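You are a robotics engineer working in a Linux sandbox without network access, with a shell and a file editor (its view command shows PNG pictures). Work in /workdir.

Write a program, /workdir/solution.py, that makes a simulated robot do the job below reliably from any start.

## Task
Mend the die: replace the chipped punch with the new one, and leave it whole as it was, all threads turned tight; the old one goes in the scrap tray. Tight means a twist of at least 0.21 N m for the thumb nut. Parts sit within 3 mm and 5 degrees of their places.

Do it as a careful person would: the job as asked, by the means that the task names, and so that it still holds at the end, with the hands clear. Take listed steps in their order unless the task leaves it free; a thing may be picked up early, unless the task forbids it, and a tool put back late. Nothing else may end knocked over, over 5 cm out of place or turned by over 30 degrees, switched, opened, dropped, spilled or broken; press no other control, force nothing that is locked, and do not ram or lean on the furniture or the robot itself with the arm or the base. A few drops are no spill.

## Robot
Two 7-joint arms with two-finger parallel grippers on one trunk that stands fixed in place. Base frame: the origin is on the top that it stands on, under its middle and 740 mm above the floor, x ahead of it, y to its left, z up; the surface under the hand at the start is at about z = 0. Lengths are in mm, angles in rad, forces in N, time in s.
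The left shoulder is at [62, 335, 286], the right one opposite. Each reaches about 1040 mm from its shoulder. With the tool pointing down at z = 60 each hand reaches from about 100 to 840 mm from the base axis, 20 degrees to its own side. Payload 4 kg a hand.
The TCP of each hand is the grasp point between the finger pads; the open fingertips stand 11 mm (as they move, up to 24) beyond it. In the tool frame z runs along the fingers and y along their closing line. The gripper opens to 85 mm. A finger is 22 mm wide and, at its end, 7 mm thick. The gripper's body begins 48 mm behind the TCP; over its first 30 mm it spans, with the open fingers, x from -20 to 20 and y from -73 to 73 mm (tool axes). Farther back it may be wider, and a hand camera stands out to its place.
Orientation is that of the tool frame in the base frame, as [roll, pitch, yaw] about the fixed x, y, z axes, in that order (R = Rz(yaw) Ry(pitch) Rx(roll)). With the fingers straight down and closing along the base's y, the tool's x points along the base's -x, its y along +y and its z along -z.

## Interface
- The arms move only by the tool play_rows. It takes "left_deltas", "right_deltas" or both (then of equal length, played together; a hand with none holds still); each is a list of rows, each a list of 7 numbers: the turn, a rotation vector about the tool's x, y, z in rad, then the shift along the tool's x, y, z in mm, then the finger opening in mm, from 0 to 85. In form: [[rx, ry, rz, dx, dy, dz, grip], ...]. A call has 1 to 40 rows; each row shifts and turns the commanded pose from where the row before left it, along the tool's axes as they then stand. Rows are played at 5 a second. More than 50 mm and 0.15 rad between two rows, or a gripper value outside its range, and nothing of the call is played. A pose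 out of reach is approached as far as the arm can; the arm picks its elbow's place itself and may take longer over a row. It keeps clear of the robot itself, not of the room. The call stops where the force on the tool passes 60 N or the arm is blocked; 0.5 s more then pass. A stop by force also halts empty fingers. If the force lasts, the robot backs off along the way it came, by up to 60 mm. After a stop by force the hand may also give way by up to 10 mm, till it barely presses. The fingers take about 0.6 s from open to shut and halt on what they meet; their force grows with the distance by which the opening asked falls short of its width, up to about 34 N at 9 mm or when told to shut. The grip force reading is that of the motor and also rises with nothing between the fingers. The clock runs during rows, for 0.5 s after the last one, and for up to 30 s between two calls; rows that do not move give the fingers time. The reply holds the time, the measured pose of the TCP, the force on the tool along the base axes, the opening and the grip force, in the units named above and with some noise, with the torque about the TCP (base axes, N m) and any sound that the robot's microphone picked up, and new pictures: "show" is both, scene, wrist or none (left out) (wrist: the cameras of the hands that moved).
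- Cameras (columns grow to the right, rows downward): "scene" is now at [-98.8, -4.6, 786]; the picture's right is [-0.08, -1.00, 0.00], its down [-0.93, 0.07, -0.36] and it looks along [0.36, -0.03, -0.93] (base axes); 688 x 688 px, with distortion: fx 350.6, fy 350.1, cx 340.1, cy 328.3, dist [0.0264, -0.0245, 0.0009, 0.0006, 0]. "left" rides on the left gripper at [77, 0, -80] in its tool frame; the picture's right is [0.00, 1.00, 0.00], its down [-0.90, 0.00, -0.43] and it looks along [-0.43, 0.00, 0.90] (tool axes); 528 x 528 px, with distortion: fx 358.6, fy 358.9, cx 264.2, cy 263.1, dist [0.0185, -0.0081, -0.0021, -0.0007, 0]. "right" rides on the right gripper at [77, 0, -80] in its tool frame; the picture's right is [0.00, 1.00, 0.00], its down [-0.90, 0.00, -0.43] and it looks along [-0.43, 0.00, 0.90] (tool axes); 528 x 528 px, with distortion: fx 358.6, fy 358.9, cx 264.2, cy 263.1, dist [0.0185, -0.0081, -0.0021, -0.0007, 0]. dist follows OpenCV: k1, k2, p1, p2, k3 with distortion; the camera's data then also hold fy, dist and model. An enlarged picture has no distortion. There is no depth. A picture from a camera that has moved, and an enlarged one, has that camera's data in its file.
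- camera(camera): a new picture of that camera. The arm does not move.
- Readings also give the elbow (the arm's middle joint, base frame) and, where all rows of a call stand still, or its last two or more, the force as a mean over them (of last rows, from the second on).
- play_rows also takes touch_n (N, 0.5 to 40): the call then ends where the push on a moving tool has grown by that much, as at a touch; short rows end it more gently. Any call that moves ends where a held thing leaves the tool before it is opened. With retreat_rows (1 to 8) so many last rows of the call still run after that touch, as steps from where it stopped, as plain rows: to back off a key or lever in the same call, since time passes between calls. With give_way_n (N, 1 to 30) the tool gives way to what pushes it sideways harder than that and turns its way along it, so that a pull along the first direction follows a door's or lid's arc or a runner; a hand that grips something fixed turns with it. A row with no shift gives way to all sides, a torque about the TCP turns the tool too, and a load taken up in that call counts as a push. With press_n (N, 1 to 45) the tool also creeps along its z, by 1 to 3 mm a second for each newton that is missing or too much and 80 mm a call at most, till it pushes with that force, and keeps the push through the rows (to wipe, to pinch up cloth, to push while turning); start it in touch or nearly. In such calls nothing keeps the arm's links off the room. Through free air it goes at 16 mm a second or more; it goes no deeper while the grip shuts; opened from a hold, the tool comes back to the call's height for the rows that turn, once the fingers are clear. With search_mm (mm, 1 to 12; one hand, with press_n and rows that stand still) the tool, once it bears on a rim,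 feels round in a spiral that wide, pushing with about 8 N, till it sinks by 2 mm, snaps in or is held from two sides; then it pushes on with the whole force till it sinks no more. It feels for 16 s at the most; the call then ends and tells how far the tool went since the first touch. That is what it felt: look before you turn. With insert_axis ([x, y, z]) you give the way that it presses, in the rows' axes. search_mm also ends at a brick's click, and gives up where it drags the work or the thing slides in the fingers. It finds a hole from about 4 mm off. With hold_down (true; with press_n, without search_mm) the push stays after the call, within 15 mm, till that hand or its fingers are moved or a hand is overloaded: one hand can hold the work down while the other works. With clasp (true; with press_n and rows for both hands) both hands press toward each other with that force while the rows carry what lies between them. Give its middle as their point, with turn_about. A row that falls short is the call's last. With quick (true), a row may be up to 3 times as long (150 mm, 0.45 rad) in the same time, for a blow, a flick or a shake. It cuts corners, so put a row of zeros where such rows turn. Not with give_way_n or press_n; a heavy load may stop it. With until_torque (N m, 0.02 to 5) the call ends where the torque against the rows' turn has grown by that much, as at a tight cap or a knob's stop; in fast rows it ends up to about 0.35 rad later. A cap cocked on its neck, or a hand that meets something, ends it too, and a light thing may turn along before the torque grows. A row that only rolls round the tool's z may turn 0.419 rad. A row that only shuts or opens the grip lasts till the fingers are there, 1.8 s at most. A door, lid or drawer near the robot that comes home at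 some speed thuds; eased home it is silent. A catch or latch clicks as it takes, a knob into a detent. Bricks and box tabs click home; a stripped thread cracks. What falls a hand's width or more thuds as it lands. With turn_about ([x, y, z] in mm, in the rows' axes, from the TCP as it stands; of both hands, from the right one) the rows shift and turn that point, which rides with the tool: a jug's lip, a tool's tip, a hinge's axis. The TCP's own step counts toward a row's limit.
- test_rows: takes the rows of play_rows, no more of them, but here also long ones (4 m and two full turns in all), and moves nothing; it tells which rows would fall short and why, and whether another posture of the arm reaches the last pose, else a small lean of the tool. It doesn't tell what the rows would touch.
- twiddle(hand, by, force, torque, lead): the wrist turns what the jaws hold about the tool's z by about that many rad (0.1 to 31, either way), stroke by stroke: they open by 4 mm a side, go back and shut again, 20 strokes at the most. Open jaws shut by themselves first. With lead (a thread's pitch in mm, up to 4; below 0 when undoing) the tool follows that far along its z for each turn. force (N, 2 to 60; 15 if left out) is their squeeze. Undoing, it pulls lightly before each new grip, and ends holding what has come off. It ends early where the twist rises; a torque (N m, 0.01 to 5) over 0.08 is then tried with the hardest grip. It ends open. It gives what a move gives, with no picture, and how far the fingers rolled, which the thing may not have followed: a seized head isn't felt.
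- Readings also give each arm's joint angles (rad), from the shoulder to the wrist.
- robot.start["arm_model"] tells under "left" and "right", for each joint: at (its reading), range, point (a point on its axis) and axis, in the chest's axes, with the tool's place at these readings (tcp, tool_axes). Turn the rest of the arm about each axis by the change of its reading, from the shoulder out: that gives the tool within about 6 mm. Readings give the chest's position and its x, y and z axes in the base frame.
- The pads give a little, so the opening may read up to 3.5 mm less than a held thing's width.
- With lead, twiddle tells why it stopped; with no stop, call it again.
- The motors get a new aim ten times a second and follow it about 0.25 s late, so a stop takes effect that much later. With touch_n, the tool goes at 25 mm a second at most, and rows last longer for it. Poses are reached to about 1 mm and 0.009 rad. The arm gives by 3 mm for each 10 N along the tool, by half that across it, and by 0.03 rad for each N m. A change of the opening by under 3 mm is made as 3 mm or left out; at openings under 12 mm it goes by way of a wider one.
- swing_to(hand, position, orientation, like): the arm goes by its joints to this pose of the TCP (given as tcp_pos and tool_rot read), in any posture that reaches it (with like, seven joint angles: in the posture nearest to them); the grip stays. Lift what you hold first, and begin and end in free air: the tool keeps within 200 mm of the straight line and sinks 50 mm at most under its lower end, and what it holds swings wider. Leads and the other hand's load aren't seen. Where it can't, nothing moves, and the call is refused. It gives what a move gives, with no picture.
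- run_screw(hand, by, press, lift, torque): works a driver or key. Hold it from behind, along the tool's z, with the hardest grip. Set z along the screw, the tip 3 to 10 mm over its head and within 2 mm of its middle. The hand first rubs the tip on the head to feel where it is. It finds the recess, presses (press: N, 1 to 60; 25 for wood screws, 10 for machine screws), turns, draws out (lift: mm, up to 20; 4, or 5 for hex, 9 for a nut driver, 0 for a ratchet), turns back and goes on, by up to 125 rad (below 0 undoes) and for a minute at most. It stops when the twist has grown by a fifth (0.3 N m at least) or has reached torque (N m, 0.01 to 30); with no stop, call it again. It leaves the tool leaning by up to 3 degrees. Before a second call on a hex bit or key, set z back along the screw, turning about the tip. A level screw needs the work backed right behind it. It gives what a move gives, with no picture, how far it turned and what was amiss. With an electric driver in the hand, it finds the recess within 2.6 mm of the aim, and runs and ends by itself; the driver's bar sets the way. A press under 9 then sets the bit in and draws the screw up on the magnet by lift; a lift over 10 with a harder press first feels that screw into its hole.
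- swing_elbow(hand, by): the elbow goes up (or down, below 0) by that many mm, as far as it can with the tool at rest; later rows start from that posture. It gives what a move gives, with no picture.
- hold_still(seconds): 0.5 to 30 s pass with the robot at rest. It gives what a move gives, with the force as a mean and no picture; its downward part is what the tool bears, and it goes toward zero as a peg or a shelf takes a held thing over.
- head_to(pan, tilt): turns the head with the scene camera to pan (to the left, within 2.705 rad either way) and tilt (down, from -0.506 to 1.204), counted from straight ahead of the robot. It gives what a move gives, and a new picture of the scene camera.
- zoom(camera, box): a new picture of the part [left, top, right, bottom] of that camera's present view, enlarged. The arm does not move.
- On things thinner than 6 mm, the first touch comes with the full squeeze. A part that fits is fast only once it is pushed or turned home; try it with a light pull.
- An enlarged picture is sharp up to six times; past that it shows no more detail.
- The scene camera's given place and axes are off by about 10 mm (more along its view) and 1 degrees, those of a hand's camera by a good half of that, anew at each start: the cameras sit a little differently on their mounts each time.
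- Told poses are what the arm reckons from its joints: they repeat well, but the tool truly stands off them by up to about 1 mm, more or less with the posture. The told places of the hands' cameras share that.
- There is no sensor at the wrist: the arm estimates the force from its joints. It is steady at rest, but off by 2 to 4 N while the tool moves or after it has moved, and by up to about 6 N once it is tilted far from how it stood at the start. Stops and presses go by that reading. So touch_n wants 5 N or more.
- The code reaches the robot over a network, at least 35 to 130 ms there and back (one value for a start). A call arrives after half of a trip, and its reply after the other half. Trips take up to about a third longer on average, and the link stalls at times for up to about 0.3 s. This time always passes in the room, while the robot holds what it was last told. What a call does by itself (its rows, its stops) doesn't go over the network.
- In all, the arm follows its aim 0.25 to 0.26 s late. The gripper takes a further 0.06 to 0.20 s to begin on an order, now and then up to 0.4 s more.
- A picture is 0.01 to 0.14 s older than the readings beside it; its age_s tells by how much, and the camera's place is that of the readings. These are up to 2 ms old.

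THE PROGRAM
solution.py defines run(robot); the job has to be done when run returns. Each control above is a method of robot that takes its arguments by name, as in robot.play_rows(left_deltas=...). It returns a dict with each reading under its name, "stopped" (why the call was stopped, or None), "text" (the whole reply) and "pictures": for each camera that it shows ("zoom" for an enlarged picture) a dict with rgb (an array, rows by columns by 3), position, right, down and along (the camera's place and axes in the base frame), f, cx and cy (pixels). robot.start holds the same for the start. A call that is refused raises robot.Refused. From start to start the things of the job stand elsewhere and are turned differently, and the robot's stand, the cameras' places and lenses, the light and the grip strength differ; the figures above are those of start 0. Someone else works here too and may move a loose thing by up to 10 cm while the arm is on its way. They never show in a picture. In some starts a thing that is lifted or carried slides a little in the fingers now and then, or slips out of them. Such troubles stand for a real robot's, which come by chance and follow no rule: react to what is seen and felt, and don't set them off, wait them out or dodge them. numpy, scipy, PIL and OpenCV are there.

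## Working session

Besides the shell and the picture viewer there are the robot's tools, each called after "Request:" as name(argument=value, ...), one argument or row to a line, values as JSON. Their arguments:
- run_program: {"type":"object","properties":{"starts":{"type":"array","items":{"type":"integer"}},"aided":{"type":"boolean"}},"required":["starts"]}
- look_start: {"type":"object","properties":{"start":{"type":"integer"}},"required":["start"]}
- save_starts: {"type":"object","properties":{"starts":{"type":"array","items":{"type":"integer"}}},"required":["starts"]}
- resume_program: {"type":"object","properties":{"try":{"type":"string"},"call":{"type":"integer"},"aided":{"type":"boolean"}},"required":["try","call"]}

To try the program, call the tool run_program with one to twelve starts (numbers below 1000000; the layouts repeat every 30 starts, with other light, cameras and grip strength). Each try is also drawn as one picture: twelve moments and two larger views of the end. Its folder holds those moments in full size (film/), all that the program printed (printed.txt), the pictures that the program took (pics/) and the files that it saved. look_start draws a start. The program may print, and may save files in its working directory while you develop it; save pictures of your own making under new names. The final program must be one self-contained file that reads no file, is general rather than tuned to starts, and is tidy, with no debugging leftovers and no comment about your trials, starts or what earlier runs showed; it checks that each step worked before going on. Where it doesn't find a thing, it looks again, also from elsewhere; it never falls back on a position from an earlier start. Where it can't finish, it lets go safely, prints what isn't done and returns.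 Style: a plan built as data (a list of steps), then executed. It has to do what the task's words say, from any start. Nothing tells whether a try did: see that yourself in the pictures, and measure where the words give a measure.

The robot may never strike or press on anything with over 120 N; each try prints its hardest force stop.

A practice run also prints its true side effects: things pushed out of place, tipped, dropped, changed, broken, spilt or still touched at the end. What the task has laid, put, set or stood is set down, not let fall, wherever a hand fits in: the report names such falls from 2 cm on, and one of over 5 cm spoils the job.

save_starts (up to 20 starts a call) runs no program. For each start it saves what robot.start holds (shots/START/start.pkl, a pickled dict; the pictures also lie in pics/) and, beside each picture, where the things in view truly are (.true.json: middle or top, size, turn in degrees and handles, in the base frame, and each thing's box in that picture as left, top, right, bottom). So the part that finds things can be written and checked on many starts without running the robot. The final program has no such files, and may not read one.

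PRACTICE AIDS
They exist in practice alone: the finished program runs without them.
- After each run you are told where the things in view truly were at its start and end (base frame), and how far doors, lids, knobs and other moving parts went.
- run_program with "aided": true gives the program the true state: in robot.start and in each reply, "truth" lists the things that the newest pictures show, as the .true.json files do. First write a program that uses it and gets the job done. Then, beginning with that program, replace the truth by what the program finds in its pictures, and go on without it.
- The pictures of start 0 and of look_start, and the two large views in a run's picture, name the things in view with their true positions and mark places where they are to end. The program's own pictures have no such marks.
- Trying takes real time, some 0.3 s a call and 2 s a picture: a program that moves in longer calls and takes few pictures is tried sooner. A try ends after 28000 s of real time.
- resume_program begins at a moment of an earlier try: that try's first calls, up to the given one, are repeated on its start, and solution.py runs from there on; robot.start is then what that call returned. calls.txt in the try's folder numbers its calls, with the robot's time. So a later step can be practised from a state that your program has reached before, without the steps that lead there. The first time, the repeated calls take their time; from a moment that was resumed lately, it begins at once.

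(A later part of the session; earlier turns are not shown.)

```bash
cd /workdir && cat src/d_arm.py
```

```text
# ---------------------------------------------------------------------------------------- arms

ELBOW_UP = np.array([0, .4, 0, 1.6, 0, 1.1, 0])     # a posture with the tool down and the elbow over the arm
LEVELS = (0, 170, 210, 270, 340, 420)               # the heights at which a hand may cross the bench
HOP = np.array([.8, .8, .8, .8, .8, .8, 1.6])       # the most that each joint turns in one swing
MARGINS = np.array([.1, .03, .1, .03, .1, .03, .15])  # what each joint keeps from its ends
TRIAL = .28                                         # the roll over which a twist is felt


def hand_balls(gap):
    """Balls (x, y, z, radius) in the tool frame that cover the gripper, its camera and the wrist."""
    tip, half, balls = fingertip(gap), gap / 2, []
    for side in (-1, 1):
        balls += [(x, side * (half + out), tip - 1.5, 1.5) for x in (-10, 10) for out in (1, 6)]
        balls += [(x, side * (half + 4), tip - back, 4.5) for x in (-7, 0, 7) for back in (4.5, 12, 20)]
        balls += [(x, side * (half + out), tip - back, radius) for x in (-5, 5)
                  for out, back, radius in ((8, 29, 8.5), (15, 39, 10))]
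        balls += [(0, side * (half + 19), tip - 53, 16), (0, side * (half / 2 + 36), -50, 18),
                  (0, side * 47, -72, 23), (0, side * (half / 2 + 10), -44, 15), (-36, side * 7, -104, 21)]
    balls += [(58, y, -149, 21) for y in (-29, 0, 29)]
    balls += [(0, 0, -70, 23), (80, 0, -91, 23), (50, 0, -118, 20), (0, 0, -112, 42)]
    return np.array(balls + [(0, 0, z, 47) for z in (-150, -190, -230, -270)])


def hand_on(part):
    """The balls of a hand that shuts on the part or lets go of it."""
    return np.vstack([hand_balls(part.opening), hand_balls(part.girth)])


def hand_rising(part):
    """The balls of an upright hand on the part, and of the room that it needs to leave upward."""
    return np.vstack([hand_on(part), hand_on(part) - (0, 0, 50, 0)])


def balls_at(frame, balls):
    centres = placed(frame, balls[:, :3])
    return np.concatenate([centres, np.broadcast_to(balls[:, 3:], centres.shape[:-1] + (1,))], -1)


class Chain:
    """The joints of one arm.  Every method takes many postures at once."""

    def __init__(self, model, chest):
        self.rest_angles, self.limits = np.array(model['at']), np.array(model['range'])
        self.points, self.axes = np.add(model['point'], chest), unit(np.array(model['axis']))
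        self.tool = pose(np.add(model['tcp'], chest), turn(turn_of(np.array(model['tool_axes']).T)))
        self.cross = np.cross(np.eye(3), self.axes[:, None])
        self.shoulder = self.points[1]

    def forward(self, angles):
        """The tool's pose, and a point on each joint's axis with the direction of that axis."""
        change = (angles - self.rest_angles)[..., None, None]
        turns = np.eye(3) + np.sin(change) * self.cross + (1 - np.cos(change)) * (self.cross @ self.cross)
        axes, shift, points, directions = np.eye(3), np.zeros(angles.shape[:-1] + (3,)), [], []
        for joint, (point, axis) in enumerate(zip(self.points, self.axes)):
            points.append(axes @ point + shift)
            axes = axes @ turns[..., joint, :, :]
            directions.append(axes @ axis)
            shift = points[-1] - axes @ point
        return pose(shift, axes) @ self.tool, np.stack(points, -2), np.stack(directions, -2)

    def toward(self, angles, goals):
        """One least-motion step of the joints toward the goals, and how far off the tool was."""
        tool, points, axes = self.forward(angles)
        twist = turn_of(goals[..., :3, :3] @ np.swapaxes(tool[..., :3, :3], -1, -2))
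        error = np.concatenate([(goals - tool)[..., :3, 3] / 1000, twist], -1)
        rates = np.concatenate([np.cross(axes, tool[..., None, :3, 3] - points) / 1000, axes], -1)
        step = rates @ np.linalg.solve(np.swapaxes(rates, -1, -2) @ rates + 1e-5 * np.eye(6), error[..., None])
        step = step[..., 0] / np.maximum(1, np.abs(step).max((-1, -2))[..., None] / .4)
        return angles + step, norm(error, axis=-1)

    def reach(self, angles, goals, steps):
        """The postures near these that come nearest to the goals, and whether they get there."""
        for _ in range(steps):
            angles, error = self.toward(angles, goals)
        return angles, error < .004

    def solve(self, goals):
        """The postures with the elbow up that come nearest to the goals, and whether they get there."""
        tool, points, axes = self.forward(ELBOW_UP)
        wrists = goals[..., :3, 3] - norm(points[5] - tool[:3, 3]) * goals[..., :3, 2]
        swing = wrapped(bearing(wrists - points[1]) - bearing(points[5] - points[1]))
        angles = np.zeros(swing.shape + (7,)) + ELBOW_UP
        angles[..., 0] += swing * np.sign(axes[0, 2])
        angles[..., 6] += (heading(goals) - heading(tool) - swing) * np.sign(axes[6, 2])
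        angles, reached = self.reach(angles, goals, 12)
        return wrapped(angles), reached

    def trail(self, angles, path):
        """The postures in which the arm follows a path from this one, as far as it can."""
        postures = []
        for goal in path:
            angles, reached = self.reach(angles, goal, 3)
            if not reached:
                break
            postures.append(angles)
        return np.reshape(postures, (-1, 7))

    def aloft(self, bearings, radius):
        """Poses of a tool that points down, high over the bench at these bearings from the shoulder."""
        places = self.shoulder + radius * (turn(np.outer(bearings, UP)) @ EAST) + 100 * UP
        return pose(places, pointing(bearings - np.pi / 2))

    def hops(self, first, last, radius):
        """Postures that lead from first to last in short swings: directly, or round the shoulder at this radius."""
        corners = np.array([first, last])
        if radius:
            between = self.solve(self.aloft(bearing(self.forward(corners)[1][:, 5] - self.shoulder), radius))[0]
            between[:, 6] = corners[:, 6]
            corners = np.array([first, *between, last])
        legs = [np.linspace(a, b, int(np.max(np.abs(b - a) / HOP)) + 2)[1:] for a, b in zip(corners, corners[1:])]
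        return np.vstack([first, *legs])

    def balls(self, angles, carried):
        """Balls that cover the arm's links and what is given in the tool's frame."""
        tool, points, _ = self.forward(angles)
        shoulder, elbow, wrist = (points[..., joint, None, :] for joint in (1, 3, 5))
        centres = np.concatenate([shoulder + (elbow - shoulder) * np.linspace(0, 1, 9)[:, None],
                                  elbow + (wrist - elbow) * np.linspace(0, 1, 7)[1:, None]], -2)
        links = np.concatenate([centres, np.full(centres.shape[:-1] + (1,), 54.)], -1)
        return np.concatenate([links, balls_at(tool, carried)], -2)

    def slack(self, angles):
        """How far each joint is from its ends, and the elbow and the wrist from being straight, beyond a margin."""
        spare = np.minimum(angles - self.limits[:, 0], self.limits[:, 1] - angles)
        return np.concatenate([spare - MARGINS, angles[..., [3, 5]] - .3], -1)

    def strain(self, angles, start):
        """A cost for having little slack; it is infinite with none, unless there was no more at the start."""
        slack = self.slack(angles)
        cost = 100 * np.maximum(.22 - slack[..., :7], 0).sum(-1) + 60 * np.maximum(.5 - slack[..., 7:].min(-1), 0)
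        return np.where((slack > np.minimum(self.slack(start) - .05, 0)).all(-1), cost, np.inf)


def clearances(balls, obstacles):
    """The distance of each ball, but for those at the shoulder, from the bench and from each obstacle."""
    centres, radii = balls[..., 3:, :3], balls[..., 3:, 3]
    gaps = [centres[..., 2]] + [thing.distance(centres) - thing.doubt for thing in obstacles]
    return np.stack([gap - radii for gap in gaps], -2)


def line(start, end, pace=30):
    """The poses that lead straight from start to end, one for each row."""
    way, twist = (end - start)[:3, 3], turn_of(start[:3, :3].T @ end[:3, :3])
    count = int(max(norm(way) / pace, norm(twist) / .13)) + 1
    share = np.arange(1, count + 1)[:, None] / count
    return pose(start[:3, 3] + share * way, start[:3, :3] @ turn(share * twist))


class Link:
    """The robot's controls, and its newest readings."""

    def __init__(self, robot):
        self.robot, self.readings = robot, dict(robot.start)

    def call(self, control, **arguments):
        try:
            reply = getattr(self.robot, control)(**arguments)
        except self.robot.Refused as refusal:
            raise NoWay(f'{control} was refused: {refusal}') from None
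        self.readings.update(reply)
        return reply


class Arm:
    """One arm with its gripper and its camera."""
    known = True

    def __init__(self, link, name):
        self.link, self.name = link, name
        self.chain = Chain(link.readings['arm_model'][name], link.readings['chest position'])
        self.camera = Camera(name, link.readings['pictures'][name], 15, self)
        self.upper_arm = Thing('resting upper arm', (rod(126, 345, 700),), pose(self.chain.shoulder * (1, 1, 0)))
        self.grip = self.opening = 85.
        self.load, self.resting = None, False

    def reading(self, what):
        return np.array(self.link.readings[f'{self.name}_{what}'], float)

    @property
    def pose(self):
        return pose(self.reading('tcp_pos'), Rotation.from_euler('xyz', self.reading('tool_rot')).as_matrix())

    @property
    def angles(self):
        return self.reading('joint angles')

    def carried(self):
        """The balls of the hand and of what it holds, in the tool's frame."""
        hand = hand_balls(self.reading('finger_gap'))
        return np.vstack([hand, balls_at(self.load.local, self.load.balls())]) if self.load else hand

    def balls(self):
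        links = self.chain.balls(self.angles, np.zeros((0, 4)))
        return np.vstack([links, balls_at(self.pose, hand_balls(self.reading('finger_gap')))])

    def shape(self):
        """The arm as obstacles to the other one."""
        tool, points, _ = self.chain.forward(self.angles)
        things = [Thing('hand', (rod(220, -190, 30), rod(110, -360, -190)), tool, doubt=10)]
        for start, end in (points[[1, 3]], points[[3, 5]]):
            frame = pose(start, axes_along(end - start))
            things.append(Thing('link', (rod(116, 30, norm(end - start) + 50),), frame, doubt=5))
        return things

    # Planning

    def hazard(self, postures, carried, obstacles, least=0.):
        """A cost for each posture that grows near obstacles; it is infinite within the least distance."""
        cost = self.chain.strain(postures, self.angles)
        able = np.isfinite(cost)
        gaps = clearances(self.chain.balls(postures[able], carried), obstacles)
        nearest, crowding = gaps.min(-1), np.clip(5 - gaps, 0, 5).sum((-1, -2)) / 3
        nearness = (np.clip(25 - nearest, 0, 25) ** 2).sum(-1) / 25
        cost[able] += np.where((nearest > least).all(-1), nearness + crowding, np.inf)
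        return cost

    def leeway(self, carried, obstacles):
        """The least distances to keep from here on: none, or a little less than the arm has already."""
        return np.minimum(clearances(self.chain.balls(self.angles, carried), obstacles).min(-1) - 1.5, 0)

    def rate(self, goals, carried, obstacles):
        """The cost of standing at each goal; it is infinite where that cannot be."""
        postures, reached = self.chain.solve(goals)
        cost = np.full(len(goals), np.inf)
        cost[reached] = self.hazard(postures[reached], carried, obstacles) + 2 * np.abs(postures[reached, 6])
        return cost

    def blind(self, goals, points, obstacles):
        """For each goal, whether something would stand between the hand's camera and the point."""
        eyes = (goals @ self.camera.mount)[:, :3, 3]
        return np.any([thing.hides(eyes, points) for thing in obstacles], axis=0)

    def route(self, goal, obstacles):
        """The best way to the goal: a pose to rise to, postures to swing through, a pose to descend from."""
        start, carried, chain = self.pose, self.carried(), self.chain
        least, options = self.leeway(carried, obstacles), []
        for radii in ((None,), (170, 250, 340, 450)):
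            for level in sorted({max(level, min(start[2, 3], goal[2, 3])) for level in LEVELS}):
                out, over = (raised(end, max(level - end[2, 3], 0)) for end in (start, goal))
                up, down = line(start, out, 20), np.concatenate([[over], line(over, goal, 20)])
                rise, fall = chain.trail(self.angles, up), chain.trail(chain.solve(over)[0], down)
                for radius in radii if len(rise) == len(up) and len(fall) == len(down) else ():
                    hops = chain.hops(rise[-1], fall[0], radius)
                    postures = np.vstack([rise, *np.linspace(hops[:-1], hops[1:], 16, axis=1), fall])
                    times = .01 + np.abs(np.diff(postures, axis=0)).max(-1)
                    cost = times @ (3 + self.hazard(postures[1:], carried, obstacles, least))
                    cost += max(120 - level, 0) / 2
                    if np.isfinite(cost):
                        options.append((cost, out, hops[1:-1], over))
            if options and min(option[0] for option in options) < 40:
                break
        if not options:
            raise NoWay(f'the {self.name} arm finds no way there')
        return min(options, key=lambda option: option[0])[1:]

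    def rows(self, path):
        """The rows that lead along the path; what rounding takes from one is made up in the next."""
        rows, reached = [], self.pose
        for goal in path:
            step = inv(reached) @ goal
            twist, shift = np.round(turn_of(step[:3, :3]), 3), np.round(step[:3, 3], 1)
            reached = reached @ pose(shift, turn(twist))
            rows.append([*twist.tolist(), *shift.tolist(), self.grip])
        return rows

    def accepts(self, path):
        """Whether the robot itself finds that it can follow the path."""
        chosen = np.unique(np.linspace(0, len(path) - 1, 40).round().astype(int))
        reply = self.link.call('test_rows', **{f'{self.name}_deltas': self.rows(path[chosen])})
        return 'fall short' not in reply['text']

    def free_roll(self, way, carried, obstacles):
        """How far the tool can roll about its axis from here, this way round (1 or -1)."""
        path = self.pose @ spun(way * np.arange(1, 66) / 10)
        costs = self.hazard(self.chain.trail(self.angles, path), carried, obstacles, self.leeway(carried, obstacles))
        count = np.argmax(np.append(np.isinf(costs), True))
        while count > 0 and not self.accepts(path[:count]):
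            count = max(count - 3, 0)
        return count / 10

    # Moving

    def play(self, rows, **options):
        """Play any number of rows.  Returns why they were stopped, if they were."""
        self.resting = False
        for first in range(0, len(rows), 40):
            reply = self.link.call('play_rows', **{f'{self.name}_deltas': rows[first:first + 40]}, **options)
            if any(float(distance) > 3 for distance in re.findall(r'short by ([\d.]+) mm', reply['text'])):
                raise NoWay(f'the {self.name} arm falls short')
            if reply['stopped']:
                return reply['stopped']
        return None

    def still(self, count=1):
        return [[0, 0, 0, 0, 0, 0, self.grip]] * count

    def follow(self, path):
        stopped = self.play(self.rows(path) + self.still())
        if stopped:
            raise Mishap(f'the {self.name} arm was stopped: {stopped}')

    def move(self, goal, pace=20):
        self.follow(line(self.pose, goal, pace))

    def approach(self, goal):
        """Go straight to the goal, ready to stop at a touch."""
        if self.play(self.rows(line(self.pose, goal, 5)), touch_n=12):
            raise Mishap(f'the {self.name} hand met something')

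    def align(self, goal):
        """Go to a goal nearby and trim until the arm reports itself there."""
        for _ in range(4):
            self.move(goal)
            off = inv(self.pose) @ goal
            if norm(off[:2, 3]) < .45 and abs(off[2, 3]) < .7 and norm(turn_of(off[:3, :3])) < .008:
                return

    def feel(self, height, force, pace=2.):
        """Go straight up or down by this height, slowly, unless the tool meets that force first."""
        return self.play(self.rows(line(self.pose, raised(self.pose, height), pace)), touch_n=force)

    def lift(self, height, force, pace):
        """Whether the hand rises by this height against less than that force.  A stretched arm may just bend."""
        goal = self.pose[2, 3] + height
        return not self.feel(height, force, pace) and self.pose[2, 3] > goal - 4.5

    def swing(self, goal, posture):
        self.resting = False
        reply = self.link.call('swing_to', hand=self.name, position=goal[:3, 3].tolist(), like=posture.tolist(),
                               orientation=Rotation.from_matrix(goal[:3, :3]).as_euler('xyz').tolist())
        if reply['stopped']:
            raise Mishap(f'the {self.name} arm was stopped: {reply["stopped"]}')

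    def travel(self, goals, obstacles, ends):
        """Go through free air to the first goal from which the hand can go on to its end; tell which it is."""
        for number, (goal, end) in enumerate(zip(goals[:6], ends)):
            try:
                out, hops, over = self.route(goal, obstacles)
                if out[2, 3] > self.pose[2, 3] + 2:
                    self.move(out, pace=30)
                for posture in hops:
                    self.swing(self.chain.forward(posture)[0], posture)
                self.swing(over, self.chain.solve(over)[0])
            except NoWay:
                continue
            if self.accepts(np.concatenate([line(over, goal), line(goal, end)])):
                if over[2, 3] > goal[2, 3] + 2:
                    self.move(goal, pace=30)
                return number
        raise NoWay(f'the {self.name} arm finds no way there')

    def open(self, gap):
        self.grip = self.opening = float(gap)
        self.play(self.still(1))

    def torques(self):
        """The torque about the tool's axis along a short roll, with the friction of the arm's own joints in it."""
        torques = []
        for _ in range(4):
            self.roll(TRIAL / 4, pace=TRIAL / 7, rest=0)
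            torques.append(self.reading('ft_torque')[2])
        return torques

    def shut(self, part):
        self.grip = 0.
        self.play(self.still(1))
        self.play(self.still(2))
        if not self.grips(part):
            raise Mishap(f'the fingers did not close on the {part.name}')

    def grips(self, part):
        return -5 < self.reading('finger_gap') - part.girth < 3

    def roll(self, angle, rise=0., pace=.2, rest=1, **options):
        """Roll about the tool's axis while drawing back along it."""
        count = int(abs(angle) / pace) + 1
        marks = np.round(np.linspace(0, -rise, count + 1), 1)
        rows = [[0, 0, angle / count, 0, 0, float(step), self.grip] for step in np.diff(marks).round(1)]
        return self.play(rows + self.still(rest), **options)
```

```bash
cd /workdir && cat src/e_shop.py src/c_bench.py
```

```text
# ------------------------------------------------------------------------------------- looking

SAFE = 145          # at this height a fingertip or a part's foot clears all but the leaflet


def hovers(ends, level):
    """The poses over these from which a hand comes down: safely high or, for want of room, a little behind."""
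    return raised(ends, SAFE - level), raised(ends, min(SAFE - level, 60)) @ pose(-30 * UP)


class Shop:
    """The robot at its bench: how it gets about, looks, and finds things."""

    def __init__(self, robot):
        self.link = Link(robot)
        self.arms = [Arm(self.link, name) for name in ('right', 'left')]    # the one at work comes first
        self.head = None
        self.bench = Bench([arm.chain.points[0] * (1, 1, 0) for arm in self.arms])

    # Getting about

    def other(self, arm):
        return self.arms[self.arms[0] is arm]

    def obstacles(self, arm, *ignored):
        """What is in the arm's way even when the other one rests."""
        loads = [each.load for each in self.arms]
        return self.bench.besides(*ignored, *loads) + self.bench.walls + [self.other(arm).upper_arm]

    def around(self, arm, *ignored):
        """What is in the arm's way just now."""
        return self.obstacles(arm, *ignored) + self.other(arm).shape()

    def travel(self, arm, goals):
        arm.travel(goals, self.around(arm), goals)

    def get_over(self, arm, ends, level):
        """Bring the hand over one of these poses, at which a part's foot is at this level; tell which."""
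        above, behind = hovers(ends, level)
        try:
            return arm.travel(above, self.around(arm), ends)
        except NoWay:
            return arm.travel(behind, self.around(arm), ends)

    def rest(self, arm):
        """Take the arm up, and as far out to its own side as there is room."""
        if not arm.resting:
            outward, radii = grid(np.radians(np.arange(-70, 91, 10)), [260, 330]).T
            goals = arm.chain.aloft(outward * np.sign(arm.chain.shoulder[1]), radii[:, None])
            costs = arm.rate(goals, arm.carried(), self.around(arm)) - 30 * outward - radii / 20
            self.travel(arm, ranked(goals, costs))
            arm.resting = True

    def rest_both(self):
        for arm in self.arms:
            self.rest(arm)

    def engage(self, arm):
        """Make this arm the one at work."""
        self.arms.sort(key=lambda each: each is not arm)
        self.rest(self.arms[1])
        if not arm.camera.calibrated:
            self.calibrate(arm)

    # Looking

    def view(self, camera, point=None, radius=None):
        """What the camera sees: everything, or a ball round a point."""
        box = [0, 0, camera.size, camera.size] if point is None else camera.box(point, radius)
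        picture = self.link.call('zoom', camera=camera.name, box=box)['pictures']['zoom']
        return View(picture, camera, np.vstack([arm.balls() for arm in self.arms]))

    def lookouts(self, arm, point, offset=(-10, 0, 165), wanted=None, ignored=()):
        """Poses of the tool that have the point in sight and at this offset, with their costs."""
        headings, leans = grid(HEADINGS, np.radians([0, 20, -20, 40, -40])).T
        goals = pose(point, pointing(headings, leans)) @ pose(np.negative(offset))
        costs = arm.rate(goals, arm.carried(), self.obstacles(arm)) + 80 * np.abs(leans)
        if wanted is not None:
            costs += 60 * np.abs(wrapped(headings - wanted))
        return goals, np.where(arm.blind(goals, point, self.obstacles(arm, *ignored)), np.inf, costs)

    def look_at(self, point, ignored=()):
        """Bring the camera of one hand over the point, and tell which arm it is."""
        options = [(arm, *self.lookouts(arm, point, ignored=ignored)) for arm in self.arms]
        options.sort(key=lambda option: option[2].min() + 100 * (option[0] is not self.arms[0]))
        for arm, goals, costs in options:
            if np.isfinite(costs).any():
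                self.engage(arm)
                try:
                    self.travel(arm, ranked(goals, costs))
                    return arm
                except NoWay:
                    continue
        raise NoWay('neither hand can look there')

    def calibrate(self, arm):
        """Find how the hand's camera truly sits, from four views of the die."""
        bench, die, views = self.bench, self.bench.die, []
        outward = bearing(die.centre - arm.chain.shoulder) - np.pi / 2
        arm.open(85)
        for swing, *offset in ((-2.3, -10, 40, 170), (-.8, -10, -50, 110), (.8, -10, 50, 170), (2.3, -10, -40, 110)):
            self.travel(arm, ranked(*self.lookouts(arm, die.centre + 80 * UP, offset, outward + swing, bench.things)))
            views.append(self.view(arm.camera))
        if not any(bench.reconcile(views) for _ in range(2)):
            raise Mishap(f'the views from the {arm.name} hand do not agree')
        arm.camera.adopt(views[0], doubt=1)
        for view in views:
            bench.refresh(view)
        die.doubt = 1

    def overlook(self, view):
        """Take from a view of the head's camera the bench and the large things on it."""
        bench = self.bench
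        bench.trace(view)
        bench.spot_leaflet(view)
        for thing in (bench.die, bench.tray, bench.rack):
            if not thing.known or thing.doubt >= view.doubt:
                bench.spot(thing, view)
        bench.note_free(view)

    def survey(self):
        """Take the arms out of the picture and look over the whole bench."""
        self.rest_both()
        self.overlook(self.view(self.head))

    def look_round(self):
        """Get a first idea of the bench."""
        self.head = Camera('scene', self.link.call('head_to', pan=0, tilt=1.2)['pictures']['scene'], doubt=25)
        self.overlook(self.view(self.head))
        self.survey()

    def take_stock(self):
        """Measure the die from nearby, and set the head's picture of the bench right by it."""
        die = self.bench.die
        self.find(die)
        self.engage(min(self.arms, key=lambda arm: abs(norm((die.centre - arm.chain.shoulder)[:2]) - 440)))
        self.rest_both()
        view, measured = self.view(self.head, die.centre, die.extent + 30), die.pose
        if self.bench.confirm(die, view):
            view.pose = pose((measured - die.pose)[:3, 3]) @ view.pose
            self.head.adopt(view, doubt=10)
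            die.pose, die.doubt = measured, 1
        self.overlook(self.view(self.head))

    def locate(self, arm, thing, colour=None):
        """Measure a thing with the hand's camera.  One that has been moved calls for a new plan."""
        before, doubt = thing.pose, thing.doubt
        view = self.view(arm.camera, thing.centre, thing.extent + 12 + doubt)
        if not self.bench.confirm(thing, view, colour):
            if not self.bench.spot(thing, self.view(arm.camera)):
                thing.lose()
                raise Mishap(f'the {thing.name} is not where it was')
        if norm((thing.pose - before)[:3, 3]) > 12 + doubt or norm((thing.pose - before)[:3, 2]) > .5:
            raise Mishap(f'the {thing.name} has moved')

    def inspect(self, thing):
        """Go and measure a thing, and what stands near it."""
        arm = self.look_at(thing.centre + 15 * UP, self.bench.group(thing))
        self.locate(arm, thing)
        self.bench.refresh(self.view(arm.camera))

    def searches(self, thing):
        """Sets of views in which to look for a thing: from the head, then from the hands all over the bench."""
        top, last = self.bench.top, thing.centre if thing.doubt else self.bench.die.centre
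        if thing.doubt:
            yield from self.sweep([last])
        self.rest_both()
        yield [self.view(self.head, point, 260) for point in tiling(top, 300)]
        points = tiling(top, 200)
        distances = norm((points - last)[:, :2], axis=-1)
        yield from self.sweep(ranked(points, np.where(distances < 500, distances, np.inf)))

    def sweep(self, points):
        for point in points:
            try:
                arm = self.look_at(point * (1, 1, 0) + 40 * UP, self.bench.things)
            except NoWay:
                continue
            view = self.view(arm.camera)
            self.bench.refresh(view)
            yield [view]

    def verify(self, thing):
        """Whether a close look shows the thing where it is thought to be, or leads to it; if not, forget it."""
        for _ in range(3):
            try:
                self.inspect(thing)
                return True
            except Mishap:
                if not thing.known:
                    break
        thing.lose()
        return False

    def find(self, thing):
        """Make sure that it is known where the thing is."""
        tried = []
        for views in self.searches(thing) if not thing.known else ():
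            found = [(*each, view.doubt) for view in views for each in self.bench.candidates(thing, view)]
            for _, where, doubt in sorted(found, key=lambda each: -each[0]):
                if all(np.abs((where - other)[:3, 2:] * (30, 1)).max() > doubt + 5 for other in tried):
                    tried.append(where)
                    self.bench.enter(thing, where, doubt)
                    if self.verify(thing):
                        return
        if not thing.known:
            raise Mishap(f'the {thing.name} is nowhere to be seen')


def tiling(top, spacing):
    """Points that are spread evenly over the bench, about this far apart."""
    sides = np.array([top.body.length, top.body.width])
    shares = [(np.arange(count) + .5) / count - .5 for count in np.ceil(sides / spacing)]
    return placed(top.pose, grid(*shares, [0]) * (*sides, 0))


# --------------------------------------------------------------------------------------- bench

CELL = 5
FLOOR_PLAN = grid(*(np.arange(low, high, CELL) for low, high in ROOM), [0.]).reshape(
    (ROOM[0][1] - ROOM[0][0]) // CELL, -1, 3)
MATCH = .55         # the least agreement at which a thing counts as seen


class Bench:
    """What is known of the bench and of the things on it."""

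    def __init__(self, columns):
        self.die, self.tray, self.rack = Thing('die', DIE), Thing('scrap tray', TRAY), Thing('rack', RACK)
        self.leaflet = Thing('leaflet', LEAFLET, postures=(LEAFLET_STANDING,))
        self.nuts = [Part(name, NUT, (x, 0, NUT_HOME + THREAD), 14, (UPRIGHT, NUT_ON_RIM))
                     for name, x in (('first nut', -POST_X), ('second nut', POST_X))]
        self.plates = [Part('shank plate', SHANK_PLATE, (0, 0, 88), 33, handle=1),
                       Part('backing plate', BACKING_PLATE, (0, 0, 70), 51)]
        self.old_punch, self.new_punch = (Part(name, solids, (0, 0, 40), 36, (UPRIGHT, PUNCH_LYING))
                                          for name, solids in (('chipped punch', OLD_PUNCH), ('new punch', NEW_PUNCH)))
        for part in self.nuts + self.plates + [self.old_punch]:
            part.carrier, part.local, part.found = self.die, raised(part.seat, -THREAD * (part in self.nuts)), True
        self.things = [self.die, self.leaflet, self.tray, self.rack,
                       *self.nuts, *self.plates, self.old_punch, self.new_punch]
        self.fixtures = [Thing('mast', MAST, np.eye(4), doubt=3), Thing('pole', POLE, POLE_FOOT, doubt=5),
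                         *(Thing('column', COLUMN, pose(foot), doubt=3) for foot in columns)]
        self.columns, self.top, self.walls = np.array(columns), None, []
        self.free = np.zeros(FLOOR_PLAN.shape[:2], bool)

    def __getitem__(self, name):
        return next(thing for thing in self.things if thing.name == name)

    def besides(self, *things):
        """Every known thing but these."""
        return [thing for thing in self.things + self.fixtures if thing.known and thing not in things]

    def group(self, thing):
        """A thing and the parts by which it is also recognised."""
        return [thing] + [part for part in self.nuts + self.plates if part.carrier is thing]

    def trace(self, view):
        """Find the outline of the mat on which the robot stands, and any wall along its long sides."""
        colours, green = view.rgb[view.lookup(FLOOR_PLAN)[0]] + 1, view.shows(FLOOR_PLAN, 'mat')
        near = green & (np.abs(norm(FLOOR_PLAN, axis=-1) - 100) < 25) & (FLOOR_PLAN[..., 0] > 0)
        if not near.any():
            raise Mishap('the mat is not to be seen')
        usual = np.median(colours[near], axis=0)
        alike = green & (norm(unit(colours) - unit(usual), axis=-1) < .16) & (colours[..., 1] > .5 * usual[1])
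        _, labels = cv2.connectedComponents(cv2.morphologyEx(alike.astype(np.uint8), cv2.MORPH_OPEN, np.ones((3, 3))))
        mat = np.isin(labels, labels[near]) & (labels > 0)
        middle, sides, angle = cv2.minAreaRect(FLOOR_PLAN[mat][:, :2].astype(np.float32))
        frame = pose((*middle, 0)) @ spun(np.radians(angle + 90 * (sides[0] < sides[1])))
        self.top, self.walls = Thing('mat', (Solid(max(sides), min(sides), -400, 400),), frame), []
        for angle in (-np.pi / 2, np.pi / 2):
            edge = frame @ spun(angle) @ pose((min(sides) / 2 + 25, 0, 0))
            points = placed(edge, grid([0], np.linspace(-.5, .5, 30) * max(sides), [20, 60, 120, 180, 240]))
            points = points[view.sees(points, self.fixtures)]
            faced = (edge[:3, 3] - view.eye) @ edge[:3, 0] > 60
            if faced and view.shows(points, 'steel').sum() > max(10, .4 * len(points)):
                self.walls.append(Thing('wall', (Solid(600, 3000, -500, 2000, x=300),), edge, doubt=15))
        self.free[:] = False

    def note_free(self, view):
        """Enter in the floor plan where the view shows bare mat and where it shows something else."""
        cells = FLOOR_PLAN.reshape(-1, 3)
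        seen = (view.sees(cells, self.besides()) & (self.top.distance(cells) < 0)).reshape(self.free.shape)
        well_seen = cv2.erode(seen.astype(np.uint8), np.ones((5, 5))) > 0
        self.free = self.free & ~well_seen | seen & view.shows(FLOOR_PLAN, 'mat')

    def seated(self, thing):
        """Whether it is a part that is thought to be in its place on the die."""
        if not (isinstance(thing, Part) and thing.upright and self.die.known):
            return False
        return (np.abs((thing.pose - self.die.pose @ thing.seat)[:3, 3]) < (4, 4, 12)).all()

    def match(self, thing, view, span, colour=None):
        """Fit a thing to the view near where it is thought to be, and tell how well it agrees."""
        group, twist = self.group(thing), 0 if thing.round else min(.3, span / thing.extent)
        spans, leeway = [span, span, 0, 0, 0, twist], [3, 3, 0, 0, 0, twist]
        if self.seated(thing):
            thing.pose, spans, leeway = self.die.pose @ thing.seat, np.zeros(6), [1.5, 1.5, .9, 0, 0, .02]
            if thing in self.nuts:
                spans, leeway = [0, 0, 11, 0, 0, 0], [1, 1, 3, 0, 0, 0]
        return fit(view, group, self.besides(*group), spans, leeway, colour=colour)

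    def confirm(self, thing, view, colour=None):
        """Whether the view shows the thing about where it is thought to be; if so, update its pose."""
        before, tests = thing.local, [(colour, MATCH)]
        if not colour and max(view.doubt, thing.doubt) < 2:
            tests.append(('other', .8))         # in a glare or a shadow, its edges alone have to do
        for shade, least in tests:
            if self.match(thing, view, 6 + max(view.doubt, thing.doubt), shade) > least:
                thing.doubt = view.doubt
                return True
            thing.local = before
        return False

    def solitude(self, thing, view):
        """The share of bare mat in what the view shows of the bench close round a thing."""
        cells = FLOOR_PLAN[np.abs(thing.distance(FLOOR_PLAN) - 18) < 8]
        cells = cells[view.sees(cells, self.besides(thing) + [thing])]
        return view.shows(cells, 'mat').mean() if len(cells) > 10 else 1

    @staticmethod
    def clashes(thing, others):
        """Whether the thing would have to cut into another to be there."""
        points = placed(thing.pose, thing.balls()[:, :3]) if isinstance(thing, Part) else thing.centre[None]
        return any(other.distance(points).min() < -4 for other in others)

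    def candidates(self, thing, view):
        """The poses in which the view may show the thing, each as (score, pose)."""
        before, found = thing.pose, []
        group = self.group(thing)
        others = self.besides(*group)
        guesses = [guess for posture in thing.postures for guess in sightings(view, group, others, posture, self.top)]
        if isinstance(thing, Part) and self.die.known:
            guesses.append(self.die.pose @ thing.seat)
        for guess in guesses:
            thing.pose = guess
            score = self.match(thing, view, 6 + thing.breadth / 20)
            score *= min(1, .4 + exposure(view, thing, others)) * min(1, .3 + self.solitude(thing, view))
            flipped = thing.upright and abs(wrapped(heading(thing.pose) - heading(before))) > np.pi / 2
            if score > MATCH and (self.seated(thing) or not self.clashes(thing, others)):
                found.append((score, thing.pose @ spun(np.pi * flipped)))
        thing.pose = before
        return found

    def enter(self, thing, where, doubt):
        """Note that the thing has been seen there, and what it rests on."""
        thing.carrier, thing.local, thing.doubt, thing.found = None, where, doubt, True
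        in_tray = (np.abs(placed(inv(self.tray.pose), thing.centre[None])[0, :2]) < (60, 45)).all()
        if self.seated(thing):
            thing.hand_over(self.die)
        elif isinstance(thing, Part) and self.tray.known and in_tray:
            thing.hand_over(self.tray)

    def spot(self, thing, view):
        """Whether the view shows the thing anywhere; if so, update its pose."""
        found = self.candidates(thing, view)
        if found:
            self.enter(thing, max(found, key=lambda each: each[0])[1], view.doubt)
        return bool(found)

    def spot_leaflet(self, view):
        """Find the leaflet by its outline as a whole, since its print is full of finer edges."""
        leaflet, before, others = self.leaflet, self.leaflet.pose, self.besides(self.leaflet)
        for where in sightings(view, [leaflet], others, LEAFLET_STANDING, self.top, least=1.1):
            leaflet.pose = where
            settle([view], [leaflet], others, pose(leaflet.centre), [8, 8, 0, 0, 0, .04], (14, 10, 7))
            if colouring(view, [leaflet], others, 'mat') < .1:
                return self.enter(leaflet, leaflet.pose, view.doubt)
        leaflet.pose = before

    def sight_die(self, view):
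        """Where the middle of the die seems to be, going by its size for its distance."""
        die, group = self.die, self.group(self.die)
        if self.match(die, view, 30) < MATCH / 2 and not self.spot(die, view):
            die.lose()
            raise Mishap('the die is not where it was')
        standing, view.doubt = die.pose, 1
        sight = axes_along(placed(standing, DIE_MIDDLE)[0] - view.eye)
        fit(view, group, self.besides(*group), [4, 4, 21, 0, 0, 0], [3, 3, 5, .01, .01, .03], sight)
        seeming, die.pose = placed(die.pose, DIE_MIDDLE)[0], standing
        return seeming

    def reconcile(self, views):
        """Fit the die and the one error in the places of these views together; tell whether they then agree."""
        die, group = self.die, self.group(self.die)
        sighted, others = [self.sight_die(view) for view in views], self.besides(*group)
        rows = np.vstack([np.column_stack([EAST, NORTH, -view.pose[:3, :3]]) for view in views])
        shifts = np.linalg.lstsq(rows, np.ravel(sighted - placed(die.pose, DIE_MIDDLE)), rcond=.1)[0]
        die.pose = pose((*shifts[:2], 0)) @ die.pose
        for view in views:
            view.pose = view.pose @ pose(shifts[2:])
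        settle(views, group, others, pose(die.centre), [5, 5, 0, 0, 0, .05], (4, 3, 3, 2, 2, *FINE),
               camera_leeway=[5, 5, 5, .012, .012, .012])
        return min(agreement(view, group, others) for view in views) > 1.15 * MATCH

    def refresh(self, view):
        """Update whatever stands on the bench by itself and lies well within the view."""
        for thing in self.things:
            if thing.known and thing.carrier is None and thing is not self.leaflet:
                group = self.group(thing)
                others = self.besides(*group)
                if exposure(view, thing, others) > .6 and not self.confirm(thing, view):
                    if colouring(view, group, others, 'mat') > .2:
                        self.spot(thing, view)
        self.note_free(view)

    def room(self, part, poses):
        """For each pose, the width of the bare strip of mat that would be left round the part."""
        spans = CELL * cv2.distanceTransform(cv2.medianBlur(self.free.astype(np.uint8), 3), cv2.DIST_L2, 5)
        ends = np.linspace(-1, 1, 5) * (part.body.length / 2 - 14) if part.body.width else np.zeros(1)
        points = placed(poses, np.outer(ends, EAST) + 10 * UP)
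        cells = np.clip(np.rint((points - FLOOR_PLAN[0, 0])[..., :2] / CELL).astype(int), 0, np.array(spans.shape) - 1)
        others = [thing.distance(points) - thing.doubt for thing in self.besides(part)
                  if isinstance(thing.carrier, (Thing, type(None)))]
        return np.min([spans[cells[..., 0], cells[..., 1]], *others], axis=0).min(-1) - part.breadth / 2

    def spots(self, part, spacing=4):
        """Upright poses on bare mat where the part may be set down, the handiest first."""
        cells = FLOOR_PLAN[::spacing, ::spacing][self.free[::spacing, ::spacing]]
        poses = (pose(cells)[:, None] @ spun(HEADINGS[::2] + heading(self.top.pose))).reshape(-1, 4, 4)
        room, places = self.room(part, poses), poses[:, :3, 3]
        cost = norm(places - self.die.centre, axis=-1) + 8 * np.maximum(30 - room, 0)
        cost += 2 * np.maximum(250 - norm(places[:, None] - self.columns, axis=-1).min(-1), 0)
        if self.new_punch.carrier is None and part is not self.new_punch:
            cost += 4 * np.maximum(90 + part.body.length / 2 - norm(places - self.new_punch.centre, axis=-1), 0)
        return ranked(poses, np.where(room > 12, cost, np.inf))[:3600]
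```

```bash
cd /workdir && cat dev/seq.py | head -30; sed -n 280,312p runs/023_start185/log.txt | cut -c1-260; cat runs/023_start185/printed.txt
```

```text
"""seq.py run from to hand name"""
exec(open('/workdir/dev/replay.py').read())
R=records('runs/'+sys.argv[1]); h=sys.argv[4]
for n in range(int(sys.argv[2]),int(sys.argv[3])):
    nm,k,r=R[n]
    if not isinstance(r,dict): continue
    if nm=='zoom': print(n,'zoom',[(t['centre'],t['yaw'],t['tilt']) for t in r.get('truth',[]) if t['name']==sys.argv[5] and 'centre' in t])
    elif nm!='test_rows':
        rows=k.get(h+'_deltas',[])
        print(n,nm[:5],len(rows),k.get('touch_n',''),'tcp',np.round(r[h+'_tcp_pos']),'rot',np.round(r[h+'_tool_rot'],2),'F',np.round(r[h+'_contact_force']),'gap',r[h+'_finger_gap'],'gf',r[h+'_grip_force'],(r['stopped'] or '')[:50], re.findall(r'[Ss]ound[^\n]*',r['text'])[:1])
275 t444.3 R1081 play_rows [play<shut<unscrew<take_off] r [166.4, 244.5, 132.1] rot [3.14, 0.01, -1.74] F [0.6, -0.2, -0.8] tz -0.04 gap 30.0 gf 43.7  
276 t445.3 R1085 play_rows [play<shut<unscrew<take_off] r [166.4, 244.5, 132.1] rot [3.14, 0.01, -1.74] F [0.6, -0.2, -0.7] tz -0.05 gap 30.0 gf 44.2  
277 t449.4 R1103 play_rows [play<roll<unscrew<take_off] r [166.3, 244.2, 132.3] rot [-3.14, 0.0, 1.54] F [-0.6, 2.2, 2.7] tz 0.03 gap 30.0 gf 43.8  
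278 t451.4 R1110 play_rows [play<feel<lift<draw] r [166.4, 244.2, 133.6] rot [-3.14, 0.0, 1.54] F [-0.7, 2.0, 1.8] tz -0.13 gap 30.0 gf 43.9  
279 t452.4 R1114 play_rows [play<follow<move<draw] r [166.4, 244.2, 133.5] rot [-3.14, 0.0, 1.54] F [-0.8, 2.0, 1.7] tz -0.13 gap 30.0 gf 43.9  
280 t453.4 R1116 play_rows [play<open<unscrew<take_off] r [166.4, 244.2, 133.6] rot [-3.14, 0.0, 1.54] F [-0.8, 1.9, 2.5] tz -0.13 gap 42.8 gf 0.0  
281 t457.6 R1119 play_rows [play<roll<strokes<unscrew] r [166.4, 244.5, 133.6] rot [3.14, 0.01, -1.74] F [-2.6, 1.6, 1.6] tz -0.21 gap 42.8 gf 0.1  
282 t457.6 R1120 zoom [view<locate<strokes<unscrew] right [145, 239, 370, 464]  
283 t458.7 R1120 play_rows [play<follow<move<align] r [166.3, 244.8, 131.6] rot [-3.14, -0.0, -1.74] F [-1.9, -0.1, 1.6] tz 0.04 gap 42.8 gf 0.0  
284 t459.7 R1123 play_rows [play<shut<unscrew<take_off] r [166.3, 244.8, 131.6] rot [-3.14, -0.0, -1.74] F [-1.9, -0.2, 1.9] tz 0.04 gap 30.0 gf 43.6  
285 t460.6 R1127 play_rows [play<shut<unscrew<take_off] r [166.3, 244.8, 131.6] rot [-3.14, -0.0, -1.74] F [-1.9, -0.1, 1.9] tz 0.04 gap 30.0 gf 43.7  
286 t464.8 R1144 play_rows [play<roll<unscrew<take_off] r [166.3, 245.0, 131.8] rot [3.14, 0.0, 1.52] F [-0.2, -1.1, 2.1] tz -0.11 gap 29.6 gf 44.4  
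287 t466.8 R1153 play_rows [play<feel<lift<draw] r [165.9, 244.9, 135.1] rot [3.14, 0.0, 1.52] F [0.3, 0.0, 1.3] tz -0.21 gap 29.6 gf 43.8  
288 t468.4 R1159 play_rows [play<feel<lift<draw] r [165.9, 244.9, 135.0] rot [3.14, 0.0, 1.52] F [0.3, 0.0, 1.2] tz -0.22 gap 29.6 gf 44.2  
289 t469.4 R1163 play_rows [play<follow<move<draw] r [166.8, 245.1, 131.9] rot [3.14, 0.0, 1.52] F [0.7, 0.5, 1.8] tz -0.07 gap 29.6 gf 43.4  
290 t470.4 R1165 play_rows [play<open<unscrew<take_off] r [166.9, 245.1, 131.9] rot [3.14, 0.0, 1.52] F [0.9, 0.4, 2.0] tz -0.07 gap 42.8 gf 0.0  
291 t474.6 R1167 play_rows [play<roll<strokes<unscrew] r [166.6, 245.4, 132.3] rot [3.14, -0.0, -1.74] F [1.6, 0.8, 1.2] tz 0.08 gap 42.8 gf 0.0  
292 t474.6 R1168 zoom [view<locate<strokes<unscrew] right [144, 238, 370, 464]  
293 t475.7 R1169 play_rows [play<follow<move<align] r [166.6, 245.2, 132.5] rot [3.14, -0.0, -1.74] F [1.6, 0.8, 1.2] tz 0.09 gap 42.8 gf 0.1  
294 t477.4 R1174 play_rows [play<shut<unscrew<take_off] r [166.6, 244.3, 132.4] rot [3.14, -0.0, -1.74] F [1.4, 1.1, 1.4] tz 0.0 gap 29.3 gf 44.0  
295 t478.3 R1177 play_rows [play<shut<unscrew<take_off] r [166.6, 244.3, 132.4] rot [3.14, -0.0, -1.74] F [1.3, 1.0, 1.6] tz -0.01 gap 29.3 gf 43.6  
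296 t482.5 R1197 play_rows [play<roll<unscrew<take_off] r [166.8, 244.9, 132.7] rot [3.14, -0.0, 1.53] F [1.0, 2.1, 3.4] tz -0.05 gap 29.3 gf 44.0  
297 t484.5 R1205 play_rows [play<feel<lift<draw] r [166.4, 244.8, 134.4] rot [3.14, -0.0, 1.52] F [1.1, 1.9, 0.0] tz -0.15 gap 29.3 gf 44.0  
298 t486.1 R1212 play_rows [play<feel<lift<draw] r [166.4, 244.8, 134.5] rot [3.14, -0.0, 1.52] F [1.0, 1.7, 0.0] tz -0.16 gap 29.3 gf 43.8  
299 t487.1 R1216 play_rows [play<follow<move<draw] r [166.9, 244.9, 133.3] rot [3.14, -0.0, 1.53] F [-1.2, 2.8, 1.8] tz -0.12 gap 29.3 gf 44.1  
300 t488.0 R1219 play_rows [play<open<unscrew<take_off] r [167.4, 244.9, 133.4] rot [-3.14, -0.0, 1.53] F [0.1, 1.9, 1.8] tz -0.18 gap 43.1 gf 0.1  
##   the first nut does not come off
301 t489.0 R1220 play_rows [play<feel<recover] r [167.4, 244.5, 137.5] rot [3.14, -0.0, 1.53] F [1.3, 1.0, 0.8] tz -0.18 gap 43.1 gf 0.0  
##   the right arm falls short
302 t489.8 R1220 play_rows [play<feel<recover] r [167.4, 244.5, 137.3] rot [3.14, -0.0, 1.53] F [1.2, 1.0, 0.8] tz -0.18 gap 43.1 gf 0.0  
##   the right arm falls short
303 t490.6 R1221 play_rows [play<feel<recover<start_afresh] r [167.4, 244.5, 137.4] rot [3.14, -0.0, 1.53] F [1.2, 1.1, 0.8] tz -0.18 gap 43.1 gf 0.0  
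##   the right arm falls short
[0 t0] look round
[12 t24] take stock of the bench
[38 t71] find the scrap tray
[38 t71] find the new punch
[63 t103] unscrew the first nut
[300 t488]   the first nut does not come off
[301 t489]   the right arm falls short
[302 t490]   the right arm falls short
[303 t491]   the right arm falls short
[304 t491]   the right arm falls short
[305 t492]   the right arm falls short
[306 t493]   the right arm falls short
[307 t494]   the right arm falls short
[308 t494]   the right arm falls short
[309 t495]   the right arm falls short
[310 t496]   the right arm falls short
[311 t497]   the right arm falls short
[312 t498]   the right arm falls short
[313 t498]   the right arm falls short
[314 t499]   the right arm falls short
[314 t499] Not done: unscrew the first nut; unscrew the second nut; lift off the shank plate; lift off the backing plate; put the chipped punch in the scrap tray; put in the new punch; put back the backing plate; put back the shank plate; screw the first nut on tight; screw the second nut on tight; take the hands away.
```

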